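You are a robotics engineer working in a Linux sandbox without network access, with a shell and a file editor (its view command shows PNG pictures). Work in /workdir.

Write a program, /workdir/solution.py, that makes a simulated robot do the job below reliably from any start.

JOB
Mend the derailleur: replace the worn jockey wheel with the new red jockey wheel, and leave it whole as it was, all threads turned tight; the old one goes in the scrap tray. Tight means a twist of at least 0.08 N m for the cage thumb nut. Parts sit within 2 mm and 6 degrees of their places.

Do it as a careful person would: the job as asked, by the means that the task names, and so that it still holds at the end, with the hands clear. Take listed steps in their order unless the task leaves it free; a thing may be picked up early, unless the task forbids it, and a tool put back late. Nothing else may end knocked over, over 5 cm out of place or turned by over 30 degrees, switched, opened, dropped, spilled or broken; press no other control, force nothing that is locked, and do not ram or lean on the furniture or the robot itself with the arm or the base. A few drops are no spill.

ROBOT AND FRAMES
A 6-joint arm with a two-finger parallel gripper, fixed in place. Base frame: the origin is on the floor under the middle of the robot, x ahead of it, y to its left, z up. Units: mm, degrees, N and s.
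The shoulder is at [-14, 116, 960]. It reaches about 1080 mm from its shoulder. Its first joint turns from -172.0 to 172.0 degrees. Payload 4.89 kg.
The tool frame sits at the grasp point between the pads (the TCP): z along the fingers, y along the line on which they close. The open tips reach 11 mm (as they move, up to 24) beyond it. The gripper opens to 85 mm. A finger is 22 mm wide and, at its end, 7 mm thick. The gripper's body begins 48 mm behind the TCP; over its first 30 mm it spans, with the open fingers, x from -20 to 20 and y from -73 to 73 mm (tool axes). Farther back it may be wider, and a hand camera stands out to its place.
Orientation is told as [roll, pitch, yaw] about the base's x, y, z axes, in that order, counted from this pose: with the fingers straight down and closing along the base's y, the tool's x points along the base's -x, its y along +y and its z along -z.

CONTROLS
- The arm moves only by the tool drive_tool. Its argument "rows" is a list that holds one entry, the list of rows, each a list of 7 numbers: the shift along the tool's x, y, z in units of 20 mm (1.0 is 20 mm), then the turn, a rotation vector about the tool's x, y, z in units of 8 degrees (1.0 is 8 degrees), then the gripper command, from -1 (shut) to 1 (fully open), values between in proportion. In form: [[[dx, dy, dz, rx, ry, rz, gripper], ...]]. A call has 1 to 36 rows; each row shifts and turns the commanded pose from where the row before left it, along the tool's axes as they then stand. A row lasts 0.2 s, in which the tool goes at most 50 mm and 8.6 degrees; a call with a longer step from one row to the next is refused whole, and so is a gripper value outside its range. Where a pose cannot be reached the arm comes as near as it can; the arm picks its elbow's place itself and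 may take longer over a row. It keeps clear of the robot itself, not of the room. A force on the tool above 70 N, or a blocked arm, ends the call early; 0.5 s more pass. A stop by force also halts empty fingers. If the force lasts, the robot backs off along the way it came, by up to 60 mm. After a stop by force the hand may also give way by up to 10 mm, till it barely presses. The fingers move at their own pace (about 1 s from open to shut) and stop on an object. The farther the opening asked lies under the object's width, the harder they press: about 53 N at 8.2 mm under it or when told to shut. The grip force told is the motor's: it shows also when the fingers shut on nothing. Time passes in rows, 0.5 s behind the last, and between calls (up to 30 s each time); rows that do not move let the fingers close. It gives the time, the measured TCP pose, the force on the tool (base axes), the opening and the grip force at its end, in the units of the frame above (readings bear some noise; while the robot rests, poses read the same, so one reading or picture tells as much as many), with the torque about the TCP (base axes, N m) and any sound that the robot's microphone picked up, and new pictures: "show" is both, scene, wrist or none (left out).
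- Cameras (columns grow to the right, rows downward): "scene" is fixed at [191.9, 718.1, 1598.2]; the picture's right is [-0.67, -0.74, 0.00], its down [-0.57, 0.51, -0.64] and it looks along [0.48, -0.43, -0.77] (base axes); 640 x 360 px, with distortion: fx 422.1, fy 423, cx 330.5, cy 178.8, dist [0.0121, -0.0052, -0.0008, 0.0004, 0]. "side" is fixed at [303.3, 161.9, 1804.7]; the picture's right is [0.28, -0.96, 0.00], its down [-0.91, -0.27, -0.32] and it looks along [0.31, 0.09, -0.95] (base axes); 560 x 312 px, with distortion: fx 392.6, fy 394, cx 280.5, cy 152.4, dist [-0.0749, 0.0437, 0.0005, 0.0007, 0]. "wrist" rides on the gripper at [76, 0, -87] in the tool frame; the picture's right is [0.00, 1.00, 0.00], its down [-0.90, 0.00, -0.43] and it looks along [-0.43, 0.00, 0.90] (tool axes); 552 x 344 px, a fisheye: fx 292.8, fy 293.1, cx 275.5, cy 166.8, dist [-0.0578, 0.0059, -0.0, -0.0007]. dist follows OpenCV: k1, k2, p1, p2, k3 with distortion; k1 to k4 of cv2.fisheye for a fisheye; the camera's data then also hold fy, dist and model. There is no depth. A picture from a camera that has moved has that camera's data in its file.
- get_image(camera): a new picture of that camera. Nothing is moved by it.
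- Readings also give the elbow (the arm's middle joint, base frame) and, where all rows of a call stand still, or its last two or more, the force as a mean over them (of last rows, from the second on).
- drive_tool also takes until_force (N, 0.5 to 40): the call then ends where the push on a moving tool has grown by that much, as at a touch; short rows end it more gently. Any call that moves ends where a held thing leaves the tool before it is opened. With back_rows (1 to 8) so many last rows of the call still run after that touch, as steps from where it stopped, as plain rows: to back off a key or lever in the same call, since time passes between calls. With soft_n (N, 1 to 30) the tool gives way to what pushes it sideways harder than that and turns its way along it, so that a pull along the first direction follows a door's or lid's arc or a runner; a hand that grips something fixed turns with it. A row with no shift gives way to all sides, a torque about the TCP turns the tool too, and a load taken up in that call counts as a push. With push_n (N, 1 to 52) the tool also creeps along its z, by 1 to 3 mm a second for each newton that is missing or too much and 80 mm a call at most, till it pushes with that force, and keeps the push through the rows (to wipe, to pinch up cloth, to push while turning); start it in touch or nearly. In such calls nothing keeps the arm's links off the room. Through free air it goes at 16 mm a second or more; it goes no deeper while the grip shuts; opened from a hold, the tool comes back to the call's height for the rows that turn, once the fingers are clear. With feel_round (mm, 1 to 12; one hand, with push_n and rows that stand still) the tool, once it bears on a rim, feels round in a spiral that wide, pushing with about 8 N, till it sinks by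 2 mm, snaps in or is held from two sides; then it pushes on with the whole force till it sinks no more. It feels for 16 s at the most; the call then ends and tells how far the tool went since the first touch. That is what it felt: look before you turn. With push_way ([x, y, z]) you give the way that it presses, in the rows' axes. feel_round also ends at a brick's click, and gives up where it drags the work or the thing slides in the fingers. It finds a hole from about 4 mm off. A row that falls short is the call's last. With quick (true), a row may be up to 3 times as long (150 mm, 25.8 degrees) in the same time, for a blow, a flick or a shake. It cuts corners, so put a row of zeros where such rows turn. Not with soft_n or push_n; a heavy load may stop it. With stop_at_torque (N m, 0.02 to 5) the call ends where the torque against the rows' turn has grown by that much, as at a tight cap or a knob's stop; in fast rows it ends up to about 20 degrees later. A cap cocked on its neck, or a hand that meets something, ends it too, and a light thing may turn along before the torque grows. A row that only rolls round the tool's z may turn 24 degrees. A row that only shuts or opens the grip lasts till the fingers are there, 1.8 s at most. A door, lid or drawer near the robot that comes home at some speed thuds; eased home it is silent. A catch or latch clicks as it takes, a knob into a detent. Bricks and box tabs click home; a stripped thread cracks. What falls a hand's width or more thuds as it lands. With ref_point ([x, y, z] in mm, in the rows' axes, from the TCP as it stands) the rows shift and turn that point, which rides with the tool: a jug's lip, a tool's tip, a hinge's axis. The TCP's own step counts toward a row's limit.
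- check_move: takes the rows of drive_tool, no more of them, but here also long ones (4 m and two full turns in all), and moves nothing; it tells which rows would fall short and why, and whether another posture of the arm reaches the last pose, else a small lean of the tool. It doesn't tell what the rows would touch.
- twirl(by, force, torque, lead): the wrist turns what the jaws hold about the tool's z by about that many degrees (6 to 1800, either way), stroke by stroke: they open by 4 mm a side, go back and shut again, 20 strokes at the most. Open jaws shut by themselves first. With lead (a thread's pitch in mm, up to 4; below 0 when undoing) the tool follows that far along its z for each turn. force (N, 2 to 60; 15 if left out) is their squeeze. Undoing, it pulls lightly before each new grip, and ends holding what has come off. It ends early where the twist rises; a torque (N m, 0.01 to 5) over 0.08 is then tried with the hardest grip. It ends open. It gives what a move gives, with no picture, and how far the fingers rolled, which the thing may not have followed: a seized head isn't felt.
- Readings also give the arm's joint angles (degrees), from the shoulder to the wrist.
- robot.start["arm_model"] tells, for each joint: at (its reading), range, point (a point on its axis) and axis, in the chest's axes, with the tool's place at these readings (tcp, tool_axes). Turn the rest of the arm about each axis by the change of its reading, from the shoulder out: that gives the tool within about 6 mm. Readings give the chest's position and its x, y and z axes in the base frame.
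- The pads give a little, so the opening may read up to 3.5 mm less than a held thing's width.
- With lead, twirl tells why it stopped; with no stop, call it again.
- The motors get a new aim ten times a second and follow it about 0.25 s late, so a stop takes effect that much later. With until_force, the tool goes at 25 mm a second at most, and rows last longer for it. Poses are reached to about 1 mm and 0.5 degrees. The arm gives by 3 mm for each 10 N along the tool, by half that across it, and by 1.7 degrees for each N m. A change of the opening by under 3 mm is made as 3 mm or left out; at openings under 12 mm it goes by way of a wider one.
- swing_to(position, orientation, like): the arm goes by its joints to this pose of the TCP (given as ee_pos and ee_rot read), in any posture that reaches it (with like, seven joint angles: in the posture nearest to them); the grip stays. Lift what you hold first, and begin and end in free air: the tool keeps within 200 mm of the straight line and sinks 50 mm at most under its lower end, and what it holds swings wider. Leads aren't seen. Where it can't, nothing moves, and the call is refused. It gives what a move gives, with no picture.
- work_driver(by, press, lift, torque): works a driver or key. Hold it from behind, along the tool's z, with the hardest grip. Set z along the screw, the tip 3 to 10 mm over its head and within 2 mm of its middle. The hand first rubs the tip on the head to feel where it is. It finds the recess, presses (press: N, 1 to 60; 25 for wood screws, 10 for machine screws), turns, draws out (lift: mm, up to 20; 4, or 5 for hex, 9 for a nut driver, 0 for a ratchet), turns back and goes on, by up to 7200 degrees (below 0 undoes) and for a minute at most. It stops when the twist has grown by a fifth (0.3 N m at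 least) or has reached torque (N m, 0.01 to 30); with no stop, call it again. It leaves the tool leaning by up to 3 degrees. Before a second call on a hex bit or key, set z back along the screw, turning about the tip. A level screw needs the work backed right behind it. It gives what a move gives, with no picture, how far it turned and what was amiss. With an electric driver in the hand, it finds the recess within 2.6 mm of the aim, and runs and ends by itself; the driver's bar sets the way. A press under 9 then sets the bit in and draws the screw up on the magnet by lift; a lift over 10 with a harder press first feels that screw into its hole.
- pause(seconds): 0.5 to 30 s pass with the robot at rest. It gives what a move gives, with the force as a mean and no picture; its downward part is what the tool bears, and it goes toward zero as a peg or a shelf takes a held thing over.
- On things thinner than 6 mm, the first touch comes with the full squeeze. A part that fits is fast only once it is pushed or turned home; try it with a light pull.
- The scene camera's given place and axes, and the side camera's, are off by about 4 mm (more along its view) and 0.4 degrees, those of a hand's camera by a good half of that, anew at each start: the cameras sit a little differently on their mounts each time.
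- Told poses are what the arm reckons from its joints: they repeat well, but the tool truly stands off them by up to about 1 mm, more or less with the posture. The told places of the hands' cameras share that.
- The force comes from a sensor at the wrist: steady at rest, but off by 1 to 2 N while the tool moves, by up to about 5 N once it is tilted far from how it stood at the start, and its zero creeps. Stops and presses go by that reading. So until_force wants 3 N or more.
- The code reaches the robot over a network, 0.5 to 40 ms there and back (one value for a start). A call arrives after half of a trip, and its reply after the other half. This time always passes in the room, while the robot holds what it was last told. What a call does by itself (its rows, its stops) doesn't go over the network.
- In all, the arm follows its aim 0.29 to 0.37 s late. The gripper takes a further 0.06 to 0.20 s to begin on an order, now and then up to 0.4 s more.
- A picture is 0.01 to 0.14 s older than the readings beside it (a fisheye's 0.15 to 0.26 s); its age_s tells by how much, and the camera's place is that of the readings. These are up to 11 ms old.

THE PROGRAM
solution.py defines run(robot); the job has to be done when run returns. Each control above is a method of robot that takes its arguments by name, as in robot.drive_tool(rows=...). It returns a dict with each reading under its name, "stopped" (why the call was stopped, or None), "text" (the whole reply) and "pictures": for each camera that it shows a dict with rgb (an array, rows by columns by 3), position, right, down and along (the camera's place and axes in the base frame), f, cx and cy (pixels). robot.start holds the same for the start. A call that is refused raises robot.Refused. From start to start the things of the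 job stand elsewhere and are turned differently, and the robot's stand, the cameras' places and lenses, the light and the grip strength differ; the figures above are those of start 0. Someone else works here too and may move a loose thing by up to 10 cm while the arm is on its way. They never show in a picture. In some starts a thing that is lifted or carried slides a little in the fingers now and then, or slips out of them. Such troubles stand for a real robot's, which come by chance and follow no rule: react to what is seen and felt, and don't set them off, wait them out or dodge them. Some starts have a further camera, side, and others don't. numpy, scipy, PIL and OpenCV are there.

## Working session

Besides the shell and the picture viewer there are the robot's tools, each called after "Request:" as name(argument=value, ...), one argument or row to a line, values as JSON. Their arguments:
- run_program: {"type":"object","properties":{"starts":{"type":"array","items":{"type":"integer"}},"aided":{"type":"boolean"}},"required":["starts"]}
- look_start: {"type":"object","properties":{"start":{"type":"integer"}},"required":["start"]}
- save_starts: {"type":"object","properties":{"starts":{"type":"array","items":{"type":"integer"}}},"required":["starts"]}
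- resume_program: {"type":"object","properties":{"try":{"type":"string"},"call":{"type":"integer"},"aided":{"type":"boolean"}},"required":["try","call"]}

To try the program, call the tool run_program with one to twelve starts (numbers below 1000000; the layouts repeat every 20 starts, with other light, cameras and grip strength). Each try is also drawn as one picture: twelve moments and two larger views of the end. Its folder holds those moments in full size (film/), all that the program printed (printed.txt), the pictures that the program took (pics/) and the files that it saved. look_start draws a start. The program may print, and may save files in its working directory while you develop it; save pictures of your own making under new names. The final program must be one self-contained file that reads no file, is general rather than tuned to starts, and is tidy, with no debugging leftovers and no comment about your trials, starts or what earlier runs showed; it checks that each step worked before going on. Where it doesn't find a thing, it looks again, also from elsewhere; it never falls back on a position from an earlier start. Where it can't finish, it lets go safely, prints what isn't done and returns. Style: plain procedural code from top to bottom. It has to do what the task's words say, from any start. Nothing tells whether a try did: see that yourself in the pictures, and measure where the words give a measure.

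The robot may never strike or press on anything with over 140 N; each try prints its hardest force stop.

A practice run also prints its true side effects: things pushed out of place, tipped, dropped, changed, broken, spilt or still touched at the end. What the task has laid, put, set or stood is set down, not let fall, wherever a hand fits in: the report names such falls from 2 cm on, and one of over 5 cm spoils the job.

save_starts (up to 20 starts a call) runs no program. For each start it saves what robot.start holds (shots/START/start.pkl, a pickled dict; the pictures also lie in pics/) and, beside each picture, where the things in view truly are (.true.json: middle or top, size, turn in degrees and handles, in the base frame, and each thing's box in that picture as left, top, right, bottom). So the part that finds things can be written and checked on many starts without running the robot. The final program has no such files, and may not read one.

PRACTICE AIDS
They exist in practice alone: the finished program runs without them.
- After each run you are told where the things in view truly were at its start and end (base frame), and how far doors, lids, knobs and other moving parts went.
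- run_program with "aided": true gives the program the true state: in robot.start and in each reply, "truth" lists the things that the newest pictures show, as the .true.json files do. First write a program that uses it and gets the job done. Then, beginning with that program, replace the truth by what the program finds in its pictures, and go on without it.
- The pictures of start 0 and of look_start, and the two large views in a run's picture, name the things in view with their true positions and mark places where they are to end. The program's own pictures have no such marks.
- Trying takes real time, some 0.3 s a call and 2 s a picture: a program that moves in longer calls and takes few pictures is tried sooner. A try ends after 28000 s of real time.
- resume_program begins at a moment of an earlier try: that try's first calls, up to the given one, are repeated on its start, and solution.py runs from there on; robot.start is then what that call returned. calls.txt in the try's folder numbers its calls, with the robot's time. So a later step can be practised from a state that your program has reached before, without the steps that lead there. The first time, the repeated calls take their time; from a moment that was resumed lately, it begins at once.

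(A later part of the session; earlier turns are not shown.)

```bash
cd /workdir && cmp solution.py final_v1.py && echo same && wc solution.py
```

```text
same
 1257  7324 57616 solution.py
```

Request:
run_program(
  starts=[482,503,624,745,867,988],
)

```text
start 482: the program ran to its end; ended at 1177 s after 306 calls; force stops 0; side effects: none; picture: runs/038_start482/film.png
truly, at the start (base frame, mm): black jockey wheel middle [630.0, 387.0, 810.0], turned -90.0 degrees; red jockey wheel middle [625.0, 550.0, 768.0], turned -90.0 degrees; cage plate middle [630.0, 350.0, 815.0], turned -90.0 degrees; cage thumb nut middle [630.0, 387.0, 824.0], turned -90.0 degrees; cage thumb nut middle [630.0, 313.0, 824.0], turned -90.0 degrees; worn jockey wheel middle [630.0, 313.0, 810.0], turned -90.0 degrees; scrap top [635.0, 125.0, 756.0], turned -90.0 degrees; derailleur board middle [615.0, 350.0, 754.0], turned -90.0 degrees; derailleur in its jig middle [630.0, 350.0, 790.0], turned -90.0 degrees
truly, at the end (base frame, mm): black jockey wheel middle [629.0, 387.0, 810.0], turned -90.0 degrees; red jockey wheel middle [629.0, 312.0, 810.0], turned -90.0 degrees; cage plate middle [630.0, 350.0, 815.0], turned -90.0 degrees; cage thumb nut middle [629.0, 387.0, 824.0], turned -110.0 degrees; cage thumb nut middle [629.0, 313.0, 824.0], turned -112.0 degrees; worn jockey wheel middle [635.0, 124.0, 760.0], turned -89.0 degrees; scrap top [635.0, 125.0, 756.0], turned -90.0 degrees; scrap tray middle [635.0, 125.0, 766.0], turned -90.0 degrees; derailleur in its jig middle [629.0, 350.0, 790.0], turned -90.0 degrees; derailleur board middle [615.0, 350.0, 754.0], turned -90.0 degrees; derailleur leaflet middle [892.0, 24.0, 873.0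], turned -91.0 degrees
The derailleur is mended.

start 503: the program ran to its end; ended at 1141 s after 299 calls; force stops 0; side effects: none; picture: runs/038_start503/film.png
truly, at the start (base frame, mm): black jockey wheel middle [680.0, 337.0, 810.0], turned -90.0 degrees; red jockey wheel middle [675.0, 500.0, 768.0], turned -90.0 degrees; cage plate middle [680.0, 300.0, 815.0], turned -90.0 degrees; cage thumb nut middle [680.0, 337.0, 824.0], turned -90.0 degrees; cage thumb nut middle [680.0, 263.0, 824.0], turned -90.0 degrees; worn jockey wheel middle [680.0, 263.0, 810.0], turned -90.0 degrees; scrap top [685.0, 75.0, 756.0], turned -90.0 degrees; derailleur in its jig middle [680.0, 300.0, 790.0], turned -90.0 degrees; derailleur board middle [665.0, 300.0, 754.0], turned -90.0 degrees; scrap tray middle [685.0, 75.0, 766.0], turned -90.0 degrees
truly, at the end (base frame, mm): black jockey wheel middle [680.0, 336.0, 810.0], turned -90.0 degrees; red jockey wheel middle [680.0, 263.0, 810.0], turned -90.0 degrees; cage plate middle [680.0, 300.0, 815.0], turned -90.0 degrees; cage thumb nut middle [680.0, 337.0, 824.0], turned -113.0 degrees; cage thumb nut middle [680.0, 263.0, 824.0], turned -125.0 degrees; worn jockey wheel middle [685.0, 75.0, 760.0], turned -89.0 degrees; scrap top [685.0, 75.0, 756.0], turned -90.0 degrees; scrap tray middle [685.0, 75.0, 766.0], turned -90.0 degrees; derailleur in its jig middle [680.0, 300.0, 790.0], turned -90.0 degrees; derailleur leaflet middle [963.0, 73.0, 873.0], turned -87.0 degrees; derailleur board middle [665.0, 300.0, 754.0], turned -90.0 degrees
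The derailleur is mended.

start 624: the program ran to its end; ended at 1129 s after 297 calls; force stops 0; side effects: none; picture: runs/038_start624/film.png
truly, at the start (base frame, mm): black jockey wheel middle [630.0, 387.0, 810.0], turned -90.0 degrees; red jockey wheel middle [625.0, 550.0, 768.0], turned -90.0 degrees; cage plate middle [630.0, 350.0, 815.0], turned -90.0 degrees; cage thumb nut middle [630.0, 387.0, 824.0], turned -90.0 degrees; cage thumb nut middle [630.0, 313.0, 824.0], turned -90.0 degrees; worn jockey wheel middle [630.0, 313.0, 810.0], turned -90.0 degrees; scrap top [635.0, 125.0, 756.0], turned -90.0 degrees; derailleur board middle [615.0, 350.0, 754.0], turned -90.0 degrees; derailleur in its jig middle [630.0, 350.0, 790.0], turned -90.0 degrees; scrap tray middle [635.0, 125.0, 766.0], turned -90.0 degrees
truly, at the end (base frame, mm): black jockey wheel middle [630.0, 386.0, 810.0], turned -90.0 degrees; red jockey wheel middle [630.0, 312.0, 810.0], turned -90.0 degrees; cage plate middle [630.0, 349.0, 815.0], turned -90.0 degrees; cage thumb nut middle [630.0, 387.0, 824.0], turned -113.0 degrees; cage thumb nut middle [630.0, 313.0, 824.0], turned -114.0 degrees; worn jockey wheel middle [635.0, 124.0, 760.0], turned -89.0 degrees; scrap top [635.0, 125.0, 756.0], turned -90.0 degrees; scrap tray middle [635.0, 125.0, 766.0], turned -90.0 degrees; derailleur in its jig middle [630.0, 350.0, 790.0], turned -90.0 degrees; derailleur leaflet middle [903.0, 76.0, 873.0], turned -90.0 degrees; derailleur board middle [615.0, 350.0, 754.0], turned -90.0 degrees
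The derailleur is mended.

start 745: the program ran to its end; ended at 1347 s after 406 calls; force stops 0; side effects: none; picture: runs/038_start745/film.png
truly, at the start (base frame, mm): black jockey wheel middle [630.0, 387.0, 810.0], turned -90.0 degrees; red jockey wheel middle [625.0, 550.0, 768.0], turned -90.0 degrees; cage plate middle [630.0, 350.0, 815.0], turned -90.0 degrees; cage thumb nut middle [630.0, 387.0, 824.0], turned -90.0 degrees; cage thumb nut middle [630.0, 313.0, 824.0], turned -90.0 degrees; worn jockey wheel middle [630.0, 313.0, 810.0], turned -90.0 degrees; scrap top [635.0, 125.0, 756.0], turned -90.0 degrees
truly, at the end (base frame, mm): black jockey wheel middle [630.0, 386.0, 810.0], turned -90.0 degrees; red jockey wheel middle [629.0, 313.0, 810.0], turned -90.0 degrees; cage plate middle [630.0, 350.0, 815.0], turned -90.0 degrees; cage thumb nut middle [630.0, 387.0, 824.0], turned -24.0 degrees; cage thumb nut middle [630.0, 313.0, 824.0], turned -114.0 degrees; worn jockey wheel middle [635.0, 126.0, 760.0], turned -89.0 degrees; scrap top [635.0, 125.0, 756.0], turned -90.0 degrees; scrap tray middle [635.0, 125.0, 766.0], turned -90.0 degrees; derailleur in its jig middle [630.0, 350.0, 790.0], turned -90.0 degrees; derailleur board middle [615.0, 350.0, 754.0], turned -90.0 degrees; derailleur leaflet middle [922.0, 19.0, 873.0], turned -93.0 degrees
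Trouble: the thumb nut has slipped out of the fingers.
Trouble: the fingers did not close on the thumb nut.
The derailleur is mended.

start 867: the program ran to its end; ended at 1416 s after 428 calls; force stops 0; side effects: none; picture: runs/038_start867/film.png
truly, at the start (base frame, mm): black jockey wheel middle [630.0, 387.0, 810.0], turned -90.0 degrees; red jockey wheel middle [625.0, 550.0, 768.0], turned -90.0 degrees; cage plate middle [630.0, 350.0, 815.0], turned -90.0 degrees; cage thumb nut middle [630.0, 387.0, 824.0], turned -90.0 degrees; cage thumb nut middle [630.0, 313.0, 824.0], turned -90.0 degrees; worn jockey wheel middle [630.0, 313.0, 810.0], turned -90.0 degrees; scrap top [635.0, 125.0, 756.0], turned -90.0 degrees; scrap tray middle [635.0, 125.0, 766.0], turned -90.0 degrees
truly, at the end (base frame, mm): black jockey wheel middle [630.0, 386.0, 810.0], turned -90.0 degrees; red jockey wheel middle [630.0, 312.0, 810.0], turned -90.0 degrees; cage plate middle [629.0, 350.0, 815.0], turned -90.0 degrees; cage thumb nut middle [630.0, 387.0, 824.0], turned -114.0 degrees; cage thumb nut middle [629.0, 313.0, 824.0], turned 21.0 degrees; worn jockey wheel middle [636.0, 125.0, 760.0], turned -89.0 degrees; scrap top [635.0, 125.0, 756.0], turned -90.0 degrees; scrap tray middle [635.0, 125.0, 766.0], turned -90.0 degrees; derailleur in its jig middle [629.0, 350.0, 790.0], turned -90.0 degrees; derailleur board middle [615.0, 350.0, 754.0], turned -90.0 degrees; derailleur leaflet middle [957.0, 127.0, 873.0], turned -86.0 degrees
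Trouble: the thumb nut has slipped out of the fingers.
Trouble: the cage plate has slipped out of the fingers.
The derailleur is mended.

start 988: the program ran to its end; ended at 1174 s after 325 calls; force stops 1, the hardest at 74 N; side effects: none; picture: runs/038_start988/film.png
truly, at the start (base frame, mm): black jockey wheel middle [630.0, 387.0, 810.0], turned -90.0 degrees; red jockey wheel middle [625.0, 550.0, 768.0], turned -90.0 degrees; cage plate middle [630.0, 350.0, 815.0], turned -90.0 degrees; cage thumb nut middle [630.0, 387.0, 824.0], turned -90.0 degrees; cage thumb nut middle [630.0, 313.0, 824.0], turned -90.0 degrees; worn jockey wheel middle [630.0, 313.0, 810.0], turned -90.0 degrees; scrap top [635.0, 125.0, 756.0], turned -90.0 degrees; derailleur in its jig middle [630.0, 350.0, 790.0], turned -90.0 degrees; derailleur board middle [615.0, 350.0, 754.0], turned -90.0 degrees; scrap tray middle [635.0, 125.0, 766.0], turned -90.0 degrees
truly, at the end (base frame, mm): black jockey wheel middle [630.0, 387.0, 810.0], turned -90.0 degrees; red jockey wheel middle [630.0, 312.0, 810.0], turned -90.0 degrees; cage plate middle [630.0, 350.0, 815.0], turned -90.0 degrees; cage thumb nut middle [630.0, 387.0, 824.0], turned -113.0 degrees; cage thumb nut middle [630.0, 313.0, 824.0], turned -113.0 degrees; worn jockey wheel middle [635.0, 125.0, 760.0], turned -89.0 degrees; scrap top [635.0, 125.0, 756.0], turned -90.0 degrees; scrap tray middle [635.0, 125.0, 766.0], turned -90.0 degrees; derailleur in its jig middle [630.0, 350.0, 790.0], turned -90.0 degrees; derailleur board middle [615.0, 350.0, 754.0], turned -90.0 degrees; derailleur leaflet middle [911.0, 37.0, 873.0], turned -86.0 degrees
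Trouble: the cage plate has slipped out of the fingers.
The derailleur is mended.
```

```bash
cd /workdir; ls runs/038_start988 runs/038_start988/film; cat runs/038_start988/printed.txt; head -c 3000 runs/038_start988/calls.txt; echo; grep -n -i -E "stop|force" runs/038_start988/calls.txt | cut -c1-220 | head -60
```

```text
runs/038_start988:
calls.txt
film
film.png
pics
printed.txt
solution.py

runs/038_start988/film:
00_0s.png
01_14s.png
02_38s.png
03_55s.png
04_199s.png
05_291s.png
06_434s.png
07_544s.png
08_640s.png
09_752s.png
10_971s.png
11_1174s.png
Trouble: the cage plate has slipped out of the fingers.
The derailleur is mended.
1 0.1 s get_image
2 2.5 s drive_tool
3 2.5 s get_image
4 3.9 s drive_tool
5 3.9 s get_image
6 5.8 s drive_tool
7 5.8 s get_image
8 10.4 s drive_tool
9 10.4 s get_image
10 13.7 s drive_tool
11 13.7 s get_image
12 17.0 s drive_tool
13 17.0 s get_image
14 21.1 s drive_tool
15 21.9 s drive_tool
16 23.2 s drive_tool
17 26.3 s drive_tool
18 28.1 s drive_tool
19 30.2 s drive_tool
20 31.2 s drive_tool
21 38.2 s drive_tool
22 38.2 s get_image
23 39.7 s drive_tool
24 39.7 s get_image
25 43.4 s drive_tool
26 43.4 s get_image
27 44.9 s drive_tool
28 44.9 s get_image
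29 47.0 s drive_tool
30 47.0 s get_image
31 48.5 s drive_tool
32 48.5 s get_image
33 50.9 s drive_tool
34 51.0 s get_image
35 52.8 s drive_tool
36 52.9 s get_image
37 54.5 s drive_tool
38 54.6 s get_image
39 56.9 s drive_tool
40 57.7 s drive_tool
41 59.0 s drive_tool
42 62.2 s drive_tool
43 63.3 s drive_tool
44 125.9 s twirl
45 131.2 s drive_tool
46 199.2 s twirl
47 204.4 s drive_tool
48 256.1 s twirl
49 257.6 s drive_tool
50 259.0 s drive_tool
51 260.1 s drive_tool
52 265.3 s drive_tool
53 268.8 s drive_tool
54 273.6 s drive_tool
55 274.8 s drive_tool
56 276.9 s drive_tool
57 278.5 s drive_tool
58 280.3 s drive_tool
59 280.4 s get_image
60 282.0 s drive_tool
61 282.1 s get_image
62 284.3 s drive_tool
63 284.4 s get_image
64 286.3 s drive_tool
65 286.4 s get_image
66 287.8 s drive_tool
67 287.9 s get_image
68 290.8 s drive_tool
69 291.6 s drive_tool
70 292.9 s drive_tool
71 296.1 s drive_tool
72 297.2 s drive_tool
73 360.2 s twirl
74 365.4 s drive_tool
75 433.5 s twirl
76 438.7 s drive_tool
77 490.4 s twirl
78 491.8 s drive_tool
79 493.3 s drive_tool
80 494.3 s drive_tool
81 499.6 s drive_tool
82 503.0 s drive_tool
83 507.8 s drive_tool
84 509.1 s drive_tool
85 511.1 s drive_tool
86 512.7 s drive_tool
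87 514.8 s drive_tool
88 514.8 s get_image
89 516.5 s drive_tool
90 516.5 s get_image
91 521.6 s drive_tool
92 522.5 s drive_tool
93 524.1 s drive_tool
94 527.0 s drive_tool
95 528.8 s drive_tool
96 530.9 s drive_tool
97 531.9 s drive_tool
98 534.4 s drive_tool
99 538.0 s drive_tool
100 540.7 s drive_tool
101 541.8 s drive_tool
102 543.8 s drive_tool
103 545.3 s drive_tool
104 549.5 s drive_tool
105 549.5 s get_image
106 551.2 s drive_tool
107 551.2 s get_image
108 553.3 s drive_tool
109 553.4 s get_image
110 554.8 s drive_tool
111 554.9 s get_image
112 557.5 s drive_tool
113 557.6 s get_image
114 559.0 s drive_tool
115 559.1 s get_image
116 561.6 s drive_tool
117 562.4 s drive_tool
118 564.3 s drive_tool
119 567.7 s drive_tool
120 569.0 s drive_tool
121 571.0 s drive_tool
122 572.1 s drive_tool
123 574.5 s drive_tool
124 574.5 s get_image
125 576.0 s drive_tool
126 576.0 s get_image
127 577.7 s drive_tool
128 581.7 s drive_tool
129 584.5 s drive_tool
130 585.6 s drive_tool
131 587.6 s drive_tool
132 589.3 s drive_tool
133 590.5 s drive_tool
134 590.5 s get_image
135 592.2 s drive_tool
136 592.2 s get_image
137 594.1 s drive_tool
138 594.1 s get_image
139 595.8 s drive_tool
140 595.8 s get_image
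141
```

View /workdir/runs/038_start988/film.png

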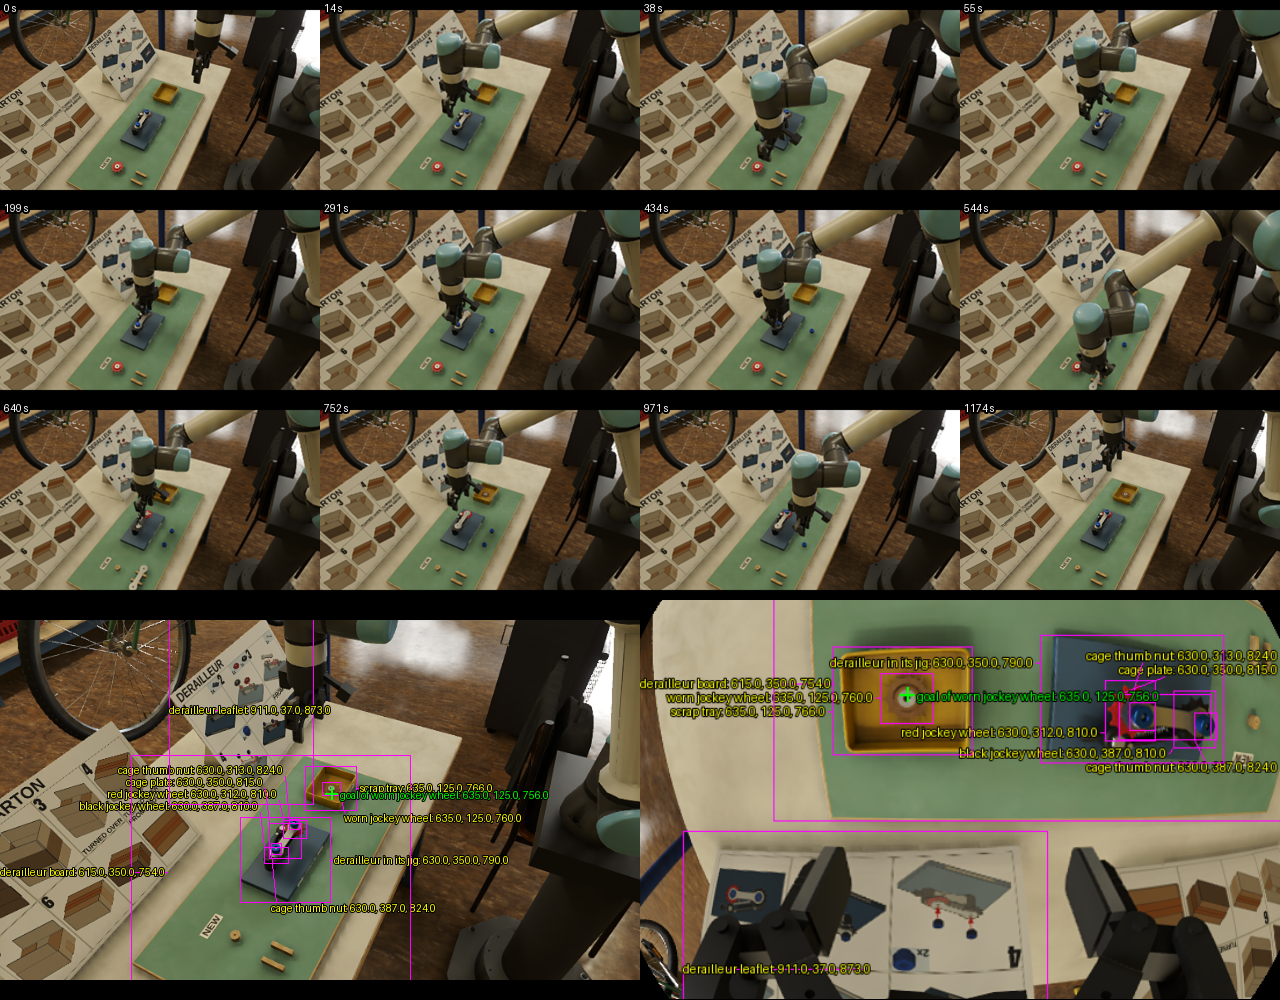

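```bash
cd /workdir && cat p3_motion.py
```

```text
# ---------------------------------------------------------------- room for the hand

def tip_reach(opening):
    """How far the fingertips stand beyond the TCP; they swing on links as they close."""
    return np.sqrt(57.5 ** 2 - (opening / 2 - 5.7) ** 2) - 33


def hand_points(opening):
    """Points that fill the fingers as they close, their links, the gripper's body, the wrist and the camera."""
    tip, inner = -tip_reach(opening), opening / 2
    blocks = [((-HALF_FINGER, HALF_FINGER, 5), (inner - 3, inner + 7, 3), (tip, tip + 36, 7)),
              ((-19, 19, 5), (inner, inner + 12, 2), (tip + 40, 48, 5)),
              ((-13, 13, 3), (inner + 20, inner + 31, 2), (tip + 44, 78, 7)),
              ((-20, 20, 3), (0, 36, 3), (48, 78, 3)),
              ((-42, 42, 5), (0, 42, 3), (80, 260, 7)),
              ((-100, -55, 3), (0, 25, 2), (68, 110, 3))]
    half = np.vstack([np.stack(np.meshgrid(*(np.linspace(*axis) for axis in axes)), -1).reshape(-1, 3)
                      for axes in blocks])
    return np.vstack([half, half * (1, -1, 1)])


def gaps(points, part):
    """How far points lie beside, over and under each box (a row) of all the bodies but the part's."""
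    along = (bench["studs"][1] - bench["studs"][0]) / STUD_SPACING
    bodies = [(bench["board"], BENCH_BODY),
              (Pose(bench["jig"].centre, np.c_[np.cross(along, UP), along, UP]), DERAILLEUR_BODY)]
    bodies += [(thing["pose"], thing["kind"].body) for thing in things.values() if thing is not part]
    rows = []
    for pose, body in bodies:
        for box in np.array(body, float):
            local = (points - pose.centre) @ pose.turn - box[:3]
            beside = np.linalg.norm(np.maximum(np.abs(local[:, :2]) - box[3:5], 0), axis=1) - box[6]
            rows.append((beside, local[:, 2] - box[5], -local[:, 2] - box[5]))
    return np.swapaxes(rows, 0, 1)


def height_over_ground(point, part):
    beside, over, _ = gaps(point[None], part)
    return over[(beside <= 0) & (over > 0)].min(initial=np.inf)


def rim_of(part):
    return part["pose"].centre + part["kind"].outline[:, [0, 1, 5]] @ part["pose"].turn.T


def room_round(points, part):
    """How far each point lies, on the level, from whatever reaches higher than it does."""
    beside, over, under = gaps(points, part)
    return np.where(over < -2, np.where(under > 0, np.maximum(beside, 0), beside), np.inf).min(axis=0)


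def shift_from_cover(part):
    """The shortest level shift that gets a part out from under what hangs over it, or None if nothing does."""
    rim = rim_of(part)
    beside, _, under = gaps(rim, part)
    if not np.any((beside < 3) & (under > 0)):
        return None
    shifts = (distance * yawed(heading)[:, 0] for distance in range(10, 90, 10) for heading in range(0, 360, 30))
    return next((shift for shift in shifts if room_round(rim + shift + 3 * UP, part).min() > 4), None)


def lack_of_room(grasp, part):
    """By how much the hand comes too near to other things, all along its stroke; it may just touch them from above."""
    points = grasp.pose.centre + hand_points(grasp.opening) @ grasp.pose.turn.T
    shifts = np.linspace(0, grasp.stroke, int(np.linalg.norm(grasp.stroke) / 15) + 1)
    beside, over, under = gaps(np.vstack([points + shift for shift in shifts]), part)
    return np.maximum(3 - np.maximum(np.maximum(beside, under), over + 4.5), 0).max(axis=1).sum()


def roomiest(grasps, part):
    """The cheapest grasp, counting lack of room, the wrist's turn (rather left than right) and blocked ways."""
    def own_cost(grasp):
        turn = grasp.pose.turn
        blocked = sum(abs(turn[:, 1] @ other[:, 1]) > 0.9 and turn[:, 2] @ other[:, 2] > 0.98
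                      for other in part["blocked"])
        return grasp.cost + 0.03 * abs(yaw_of(bench["board"].turn.T @ turn) - 2) + 25 * blocked

    best, best_cost = None, np.inf
    for grasp in sorted(grasps, key=own_cost):
        if own_cost(grasp) < best_cost:
            cost = own_cost(grasp) + 8 * lack_of_room(grasp, part)
            if cost < best_cost:
                best, best_cost = grasp, cost
    return best


def pitched_at(point, turn, pitch, opening):
    """The pose of a hand that is pitched from a turn and has the lowest edge of its fingertips at a point."""
    turn = turn @ turned([0, pitch, 0])
    return Pose(point + turn @ [-np.sign(pitch) * HALF_FINGER, 0, tip_reach(opening)], turn)


def grasps_of(part):
    """The ways to grip a part: square to its sides or teeth, off its centre and with the hand pitched if need be."""
    kind, pose = part["kind"], part["pose"]
    end = np.clip(kind.outline[:, 0].max() - 10, 3, STUD_SPACING / 2)
    offsets = (0, -5, 5, -8, 8, -end, end)
    pitches = (0, -15, 15) + ((-30, 30, 45, 60) if kind.height > 10 else ())
    grasps = []
    for yaw, offset, pitch in product(np.arange(0, 359, kind.grip_step), offsets, pitches):
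        x, y = (kind.outline[:, :2] @ yawed(yaw)[:2, :2]).T
        width = np.ptp(y[np.abs(x - offset) <= HALF_FINGER])
        turn = pose.turn @ yawed(yaw)
        tips = pose.centre + turn @ [offset + np.sign(pitch) * 4, 0, kind.grip_height - tip_reach(width)]
        cost = 0.6 * min(abs(offset), 10) + 0.15 * abs(pitch) + (16 if pitch or abs(offset) > 10 else 0)
        cost += 50 * abs(turn[2, 1])
        grasps.append(Grasp(pitched_at(tips, turn, pitch, width), width + FINGER_PLAY, cost))
    return grasps


# ---------------------------------------------------------------- moving the hand

def note(reply, fresh_aim=False):
    """Keep a reply's readings. The arm's aim starts anew from them once a call has bent its way."""
    turn = Rotation.from_euler("xyz", reply["ee_rot"], degrees=True).as_matrix()
    hand.update(reply=reply, pose=Pose(np.array(reply["ee_pos"], float), turn))
    if fresh_aim or reply.get("stopped"):
        hand.update(aim=hand["pose"], readings=0)
    return reply


def check_hold(robot):
    """Raise Trouble if the part that should be in the fingers is not."""
    part = hand["part"]
    if part and hand["reply"]["grasp_force"] < 5:
        let_go(robot)
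        note(robot.pause(seconds=2))
        raise Trouble(f"the {part['name']} has slipped out of the fingers")


def drive(robot, steps, **options):
    """Run steps (a shift in mm and a rotation vector, in the tool's axes). Tells whether they were stopped."""
    grip = np.clip(hand["opening"] / 42.5 - 1, -1, 1)
    rows = [[float(value) for value in (*step[:3] / 20, *step[3:] / 8, grip)] for step in np.array(steps)]
    for first in range(0, len(rows), 36):
        reply = note(robot.drive_tool(rows=[rows[first:first + 36]], **options), fresh_aim="push_n" in options)
        check_hold(robot)
        if reply["stopped"]:
            return True
    return False


def move(robot, position, turn=None, step=30, touch=None):
    """Go straight to a pose. With touch (N), tells whether a touch ended the move."""
    start = hand["aim"]
    turn = start.turn if turn is None else turn
    mid_range = hand["pose"].turn @ yawed(hand["reply"]["joint angles"][-1])
    first, last = rotation_vector(mid_range.T @ start.turn), rotation_vector(mid_range.T @ turn)
    shift = position - start.centre
    count = int(max(np.linalg.norm(shift) / step, np.linalg.norm(last - first) / 8)) + 1
    frames = [mid_range @ turned(vector) @ TOOL_AXES for vector in np.linspace(first, last, count + 1)]
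    steps = [np.r_[a.T @ shift / count, rotation_vector(a.T @ b)] for a, b in zip(frames, frames[1:])]
    hand["aim"] = Pose(position, turn)
    if touch:
        return drive(robot, steps, until_force=touch)
    stopped = drive(robot, steps + [np.zeros(6)])
    miss, twist = hand["pose"].centre - position, rotation_vector(turn.T @ hand["pose"].turn)
    if stopped or np.linalg.norm(miss) > 6 or np.linalg.norm(twist) > 4:
        hand["aim"] = hand["pose"]
        raise Trouble("something is in the arm's way") if stopped else OutOfReach("the arm fell short of its aim")
    # The readings scatter round the aim that the arm keeps, so their mean tells it best.
    hand["readings"] = 1 if np.linalg.norm(miss) > 1.5 else min(hand["readings"] + 1, 6)
    hand["aim"] = Pose(position + miss / hand["readings"], turn @ turned(twist / hand["readings"]))
    return False


def set_opening(robot, opening):
    hand["opening"] = opening
    drive(robot, [np.zeros(6)])


def way_back(pose):
    """The way out from a pose: straight up, or along the fingers of a leaning hand."""
    return UP if tilt_of(pose.turn) < 8 else pose.turn[:, 2]


def drawn_back(pose):
    """The point on the way out from which the hand clears everything."""
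    back = way_back(pose)
    return pose.centre + back * (bench["travel"] + 0.6 * tilt_of(pose.turn) - pose.centre[2]) / back[2]


def rise(robot):
    """Draw the hand back, gently at first, till it clears everything."""
    start, end = hand["aim"].centre, drawn_back(hand["aim"])
    if end[2] - start[2] > 2:
        if move(robot, start + (end - start) * min(26 / np.linalg.norm(end - start), 1), step=4, touch=12):
            raise Trouble("the hand is caught")
        move(robot, end, step=20)


def travel(robot, position, turn, opening=None):
    rise(robot)
    if opening is not None:
        hand["opening"] = opening
    move(robot, position, turn)


def reach_for(robot, pose, slow, beyond=0, opening=None):
    """Come down to a pose or beyond it, the last stretch slowly. Tells of a touch."""
    back = way_back(pose)
    travel(robot, drawn_back(pose), pose.turn, opening)
    if opening is not None:
        set_opening(robot, opening)
    if (hand["aim"].centre - pose.centre) @ back > slow + 1 and move(robot, pose.centre + slow * back, step=5, touch=5):
        return True
    return move(robot, pose.centre - beyond * back, step=1, touch=3)


def feel_height(robot, point, turn, slow=4):
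    """The height of the surface near a point, felt with the shut fingers."""
    if not reach_for(robot, pitched_at(point, turn, 0, 0), slow, beyond=slow, opening=0):
        raise Trouble("the fingers felt nothing where a part should be")
    drive(robot, np.zeros((6, 6)), push_n=4)
    height = hand["pose"].centre[2] - tip_reach(0)
    rise(robot)
    return height


# ---------------------------------------------------------------- finding things

def snap(robot, name="wrist"):
    return prepare(robot.get_image(camera=name)["pictures"][name], name == "wrist")


def view_from(robot, point, above, yaw=0, ahead=30, sides=(-45, 45)):
    """Wrist pictures of a point from beside each other; the hand does not go behind the board."""
    board = bench["board"]
    turn = board.turn @ yawed(yaw)
    pics = []
    for side in sides:
        local = (point + turn @ [ahead, side, 0] - board.centre) @ board.turn
        local[0] = min(local[0], BOARD_SIZE[0] / 2 - 20)
        position = at_height(board.centre + board.turn @ local, bench["travel"] + above)
        with suppress(OutOfReach):
            travel(robot, position, turn, None if hand["part"] else 85)
        pics.append(snap(robot))
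    return pics


def resting_heights(kind, step):
    """Heights of a thing's centre, from the table beside the board up to the top of the derailleur."""
    highest = 4 if kind.grip_height is None else 80
    return bench["board"].centre[2] + kind.height / 2 + np.arange(-12, highest, step)


def nuts():
    return things["first nut"], things["second nut"]


def other_nuts(thing):
    """The places of a nut's look-alikes."""
    return [nut["pose"].centre for nut in nuts() if nut is not thing and thing["name"] == nut["name"]]


def stud_under(pose):
    """The stud that a nut at this pose sits on, or None."""
    return next((stud for stud in bench["studs"] if np.linalg.norm(pose.centre - stud - 3 * UP) < 5), None)


def recognise_nut(nut, pics, around):
    """A nut's fit in its likeliest posture: upright, upturned, lying or aslant on its two rims.

    It has to match the pictures and rest on what lies under it.
    """
    def merit(fit):
        hovering = height_over_ground(fit.pose.centre, nut) - fit.kind.height / 2 - tilt_of(fit.pose.turn) / 40
        return fit.support - (0.03 * min(abs(hovering), 5) if stud_under(fit.pose) is None else 0)

    fits = []
    for kind in (NUT, UPTURNED_NUT, LYING_NUT):
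        if kind is not LYING_NUT or max(map(merit, fits)) < 0.75:
            fits.append(fit_level(kind, pics, around, resting_heights(kind, 6), other_nuts(nut)))
    if max(map(merit, fits)) < 0.72:
        centre = max(fits, key=merit).pose.centre
        fits += [refine(NUT, pics, Pose(centre, yawed(yaw) @ turned([0, 43, 0])), [4, 4, 4, 8, 8, 10])
                 for yaw in range(0, 360, 45)]
    if best_of(fits).support < 0.55:
        fits += [fit_leaning(fit, pics) for fit in fits if tilt_of(fit.pose.turn) < 1]
    return max(fits, key=merit)


def recognise(thing, pics, around):
    """A thing's fit round a point, or None if what is there does not match it."""
    kind = thing["kind"]
    if other_nuts(thing):
        fit = recognise_nut(thing, pics, around)
    else:
        fit = fit_level(kind, pics, around, resting_heights(kind, 6))
        if fit.support < 0.8 and kind.grip_height:
            fit = fit_leaning(fit, pics)
    mistaken = any(np.linalg.norm(fit.pose.centre - other) < 12 for other in other_nuts(thing))
    return None if mistaken or fit.support < 0.45 or colour_share(fit.kind, pics, fit.pose) < 0.3 else fit


def look_closely(robot, thing, guess, yaw=0, ahead=30):
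    """The fit of a thing near a guess, or None."""
    for _ in range(3):
        fit = recognise(thing, view_from(robot, guess, 0, yaw, ahead), guess)
        if fit is None:
            return None
        if apart(fit.pose.centre, guess) < 25:
            return fit if fit.support > 0.55 else None
        guess = fit.pose.centre
    return None


def look_for_edgewise_plate(robot, near):
    """The fit of a plate that stands on its edge on the board, where it shows as a thin line, or None."""
    heights = bench["board"].centre[2] + np.array([14, 20, 27])
    rough = search(EDGEWISE_PLATE, view_from(robot, near, 90), near, 220, heights)
    pics = view_from(robot, rough.centre, 0, ahead=76, sides=(-25, 25))
    fit = refine(PLATE, pics, Pose(rough.centre, rough.turn @ turned([90, 0, 0])), [4, 4, 4, 3, 1, 10])
    return fit if well_on_board(fit.pose) and fit.support > 0.75 and colour_share(PLATE, pics, fit.pose) > 0.5 else None


def locate(robot, thing):
    """Find a thing where it was last seen, else from farther off and from other sides."""
    board, last = bench["board"], thing["pose"]
    kind = NUT if other_nuts(thing) else thing["kind"]
    middle, left, right = (board.centre + board.turn @ [-40, y, 0] for y in (0, 220, -220))
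    # Each lookout has a point, the hand's height, yaw and lead over it, and the reach of the search.
    lookouts = [(last.centre, 90, 0, 30, 160), (bench["jig"].centre, 0, 0, -60, 120), (middle, 190, 0, 30, 400),
                (last.centre, 40, 0, -60, 140), (last.centre, 90, 70, 0, 160), (last.centre, 90, -70, 0, 160),
                (left, 130, 0, 30, 240), (right, 130, 0, 30, 240)]
    fit = look_closely(robot, thing, last.centre)
    for point, above, yaw, ahead, reach in lookouts:
        if fit is None:
            pics = view_from(robot, point, above, yaw, ahead)
            guess = search(kind, pics, point, reach, resting_heights(kind, 12), other_nuts(thing))
            fit = look_closely(robot, thing, guess.centre, yaw, ahead)
    if fit is None and kind is PLATE:
        fit = look_for_edgewise_plate(robot, last.centre)
    if fit is None:
        raise Trouble(f"the {thing['name']} is not to be seen")
    pose = fit.pose
    if fit.kind.symmetry:
        yaw = yaw_of(pose.turn)
        pose = Pose(pose.centre, pose.turn @ yawed(nearest_yaw(yaw, fit.kind.symmetry, yaw_of(last.turn)) - yaw))
    if apart(pose.centre, last.centre) > 10:
        thing["blocked"] = []
    thing.update(kind=fit.kind, pose=pose)
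    return pose


def free_spot(robot, near, kind):
    """The point of the board nearest to near with bare board for a part and the fingers; the plate lies lengthwise."""
    board = bench["board"]
    pic, = view_from(robot, near, 70, sides=[0])
    grid = level_grid(at_height(near, board.centre[2]), 250, 2)
    green = greenish(pic["img"], 1.2)
    bare = np.all([sample(green, project(pic, grid + along * board.turn[:, 1])) > 0.5
                   for along in ((-30, 0, 30) if kind is PLATE else (0,))], axis=0)
    room = 2 * cv2.distanceTransform(bare.astype(np.uint8), cv2.DIST_L2, 5)
    cost = apart(grid, near) + 50 * np.maximum(min(kind.outline[:, 1].max() + 28, 48) - room, 0)
    return grid[np.unravel_index(np.argmin(cost), cost.shape)]


# ---------------------------------------------------------------- holding parts

def held_pose():
    """Where the held part is, from where it sits in the hand."""
    pose, held = hand["pose"], hand["held"]
    return Pose(pose.centre + pose.turn @ held.centre, pose.turn @ held.turn)


def keep_in_hand(part, pose):
    own = hand["pose"]
    hand.update(part=part, held=Pose((pose.centre - own.centre) @ own.turn, own.turn.T @ pose.turn))


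def hand_for(centre, yaw):
    """The hand's pose that puts the held part at a centre, level and at a yaw."""
    turn = yawed(yaw) @ hand["held"].turn.T
    return Pose(centre - turn @ hand["held"].centre, turn)


def grip(robot, part, width):
    """Shut the fingers on a part; they centre it between them."""
    set_opening(robot, width - 7)
    if hand["reply"]["grasp_force"] < 5 or not -4 < hand["reply"]["finger_gap"] - width < 5:
        set_opening(robot, width + FINGER_PLAY)
        raise Trouble(f"the fingers did not close on the {part['name']}")
    keep_in_hand(part, part["pose"])
    hand["held"].centre[1] = 0
    hand["width"] = width
    part["blocked"] = []


def let_go(robot):
    hand["part"]["pose"] = held_pose()
    hand["part"] = None
    set_opening(robot, hand["width"] + FINGER_PLAY)


def take(robot, part, grasp):
    """Reach for a part, grip it and lift it clear."""
    width = grasp.opening - FINGER_PLAY
    part["blocked"].append(grasp.pose.turn)
    if reach_for(robot, grasp.pose, slow=part["kind"].height / 2 + 8, beyond=1.2, opening=grasp.opening):
        if hand["pose"].centre[2] - grasp.pose.centre[2] > 2.5:
            raise Trouble(f"something is in the fingers' way to the {part['name']}")
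        clearance = tip_reach(width) - tip_reach(grasp.opening) + 0.6
        move(robot, hand["aim"].centre + clearance * way_back(grasp.pose), step=1)
    grip(robot, part, width)
    shift = shift_from_cover(part)
    if shift is not None:
        move(robot, hand["aim"].centre + shift + 3 * UP, step=3, touch=9)
    rise(robot)


def shoves_of(part):
    """The ways to shove a flat part to a place with more room, with the shut fingers set down behind it."""
    rim, shoves = rim_of(part), []
    headings = yaw_of(part["pose"].turn) + np.arange(0, 360, 90 if part["kind"] is PLATE else 15)
    for heading, stroke in product(headings, (50, 110)):
        way = yawed(heading)[:, 0]
        room = [room_round(rim + distance * way, part) for distance in np.linspace(0, stroke - 8, 5)[1:]]
        if np.min(room) < -3:
            continue
        behind = rim[np.argmin(rim @ way)] - 15 * way + 3 * UP
        behind[2] -= min(height_over_ground(behind, part), 14)
        for yaw, pitch in product(range(0, 360, 90), (0, -30, 30, 45, 60)):
            start = pitched_at(behind, yawed(heading + yaw), pitch, 0)
            cost = 0.05 * stroke + 0.3 * abs(pitch) - np.minimum(room[-1], 35).mean()
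            shoves.append(Grasp(start, 0, cost, stroke * way))
    return shoves


def shove_clear(robot, part):
    """Shove a flat part if there is a way to. Tells whether there was."""
    shove = roomiest(shoves_of(part), part)
    if shove is None or lack_of_room(shove, part) > 2:
        return False
    part["blocked"].append(shove.pose.turn)
    reach_for(robot, shove.pose, slow=14, beyond=3, opening=0)
    move(robot, hand["aim"].centre + shove.stroke, step=3, touch=9)
    rise(robot)
    return True


def pick(robot, part):
    """Find a part and lift it. Outside the tray, a fallen flat one that leans or lacks room is first shoved."""
    for shoves in range(4):
        pose = locate(robot, part)
        grasp = roomiest(grasps_of(part), part)
        fallen = pose.centre[2] < bench["board"].centre[2] + 30 and not other_nuts(part)
        awkward = tilt_of(pose.turn) > 25 or lack_of_room(grasp, part) > 2 or len(part["blocked"]) > 1
        in_tray = apart(pose.centre, things["tray"]["pose"].centre) < 60
        if not (fallen and awkward and not in_tray and shoves < 3 and shove_clear(robot, part)):
            break
    if tilt_of(grasp.pose.turn) > 70:
        raise Trouble(f"the {part['name']} stands too steeply to be gripped")
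    take(robot, part, grasp)


def see_held(robot):
    """Measure where the part sits in the fingers, since it may have slid."""
    part, expected = hand["part"], held_pose()
    kind, pics, axes = part["kind"], [snap(robot)], hand["pose"].turn
    fit = refine(kind, pics, expected, [3, 3, 0.3, 0.1, 0.1, 5])
    shifted = np.linalg.norm(fit.pose.centre - expected.centre) > 1.5
    if shifted or fit.support < 0.75:
        starts = [Pose(expected.centre + axes @ [x, 0, -z], turned(pitch * axes[:, 1]) @ expected.turn)
                  for x, z in ((0, 0), (0, 3), (0, 6), (-4, 0), (4, 0)) for pitch in (0, -12, 12)]
        slid = best_of(refine(kind, pics, start, [3, 3, 3, 3, 8, 8]) for start in starts)
        if slid.support > fit.support + (0 if shifted else 0.08):
            fit = slid
    if fit.support > 0.55:
        keep_in_hand(part, fit.pose)
    if fit.support <= 0.55 or tilt_of(hand["held"].turn) > 6:
        raise Trouble(f"the {part['name']} sits askew in the fingers")


def lower(robot, pose, slow, beyond):
    """Bring the held part down till it touches. Gives the height that it stops short of the hand's pose."""
    if not reach_for(robot, pose, slow, beyond):
        raise Trouble(f"nothing is there to bear the {hand['part']['name']}")
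    return hand["pose"].centre[2] - pose.centre[2]


def set_down(robot, surface, yaw, slow=10):
    """Set the held part down on a point of a surface: at a yaw, or its opposite, unless the part is round."""
    part = hand["part"]
    centre = surface + part["kind"].height / 2 * UP
    step = 180 if part["kind"].symmetry >= 180 else 5
    place = roomiest([Grasp(hand_for(centre, yaw + more), hand["width"] + FINGER_PLAY, 0)
                      for more in range(0, 360, step)], part)
    if lower(robot, place.pose, slow, beyond=10) > slow:
        raise Trouble(f"something lies where the {part['name']} was to go")
    let_go(robot)
    rise(robot)


def thread_on(robot, target, slack):
    """Lower the held part over the studs to within slack of its target, feeling for the holes; let it go."""
    def hand_pose():
        yaw = yaw_of(target.turn)
        if part["kind"] is not PLATE:
            yaw = nearest_yaw(yaw, part["kind"].symmetry or 1, yaw_of(bench["jig"].turn @ hand["held"].turn))
        return hand_for(target.centre, yaw)

    def height_left():
        return held_pose().centre[2] - target.centre[2]

    part = hand["part"]
    on_tips = bench["jig"].centre[2] + STUD_TIP + part["kind"].height / 2 - target.centre[2]
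    travel(robot, drawn_back(hand_pose()), hand_pose().turn)
    see_held(robot)
    lower(robot, hand_pose(), slow=on_tips + 4, beyond=5)
    for feeling in ({}, {"feel_round": 3}):
        if on_tips - 3 < height_left() < on_tips + 4:
            drive(robot, np.zeros((8, 6)), push_n=5, **feeling)
    if not -4 < height_left() < on_tips - 3 or apart(held_pose().centre, target.centre) > 4:
        raise Trouble(f"the {part['name']} does not go onto the stud")
    for radius in (0.8, 1.3):
        if height_left() > slack:
            circle = np.vstack([(0, 0), arc(radius, np.arange(0, 361, 30)), (0, 0)])
            drive(robot, np.c_[np.diff(circle, axis=0), np.zeros((len(circle) - 1, 4))], push_n=4)
    let_go(robot)


def tip_nut(robot, nut):
    """Grip a fallen nut with the hand pitched one way and set it down with the hand pitched the other way.

    That takes an upturned nut onto its side, and a lying one onto its collar.
    """
    pose = nut["pose"]
    if nut["kind"] is LYING_NUT:
        headings, pitches, point = [pose.turn], (48, -35), pose.centre + 2.5 * pose.turn[:, 0]
    else:
        headings, pitches, point = [bench["board"].turn @ yawed(yaw) for yaw in (90, -90)], (-25, 50), pose.centre
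    arm = tip_reach(NUT_WIDTH) - 2
    turns = [heading @ turned([0, pitches[0], 0]) for heading in headings]
    grasp = roomiest([Grasp(Pose(point + arm * turn[:, 2], turn), NUT_WIDTH + FINGER_PLAY, 0) for turn in turns], nut)
    take(robot, nut, grasp)
    after = grasp.pose.turn @ turned([0, pitches[1] - pitches[0], 0])
    lower(robot, Pose(point + arm * after[:, 2], after), slow=14, beyond=10)
    let_go(robot)
    nut["pose"] = pose
    rise(robot)
```

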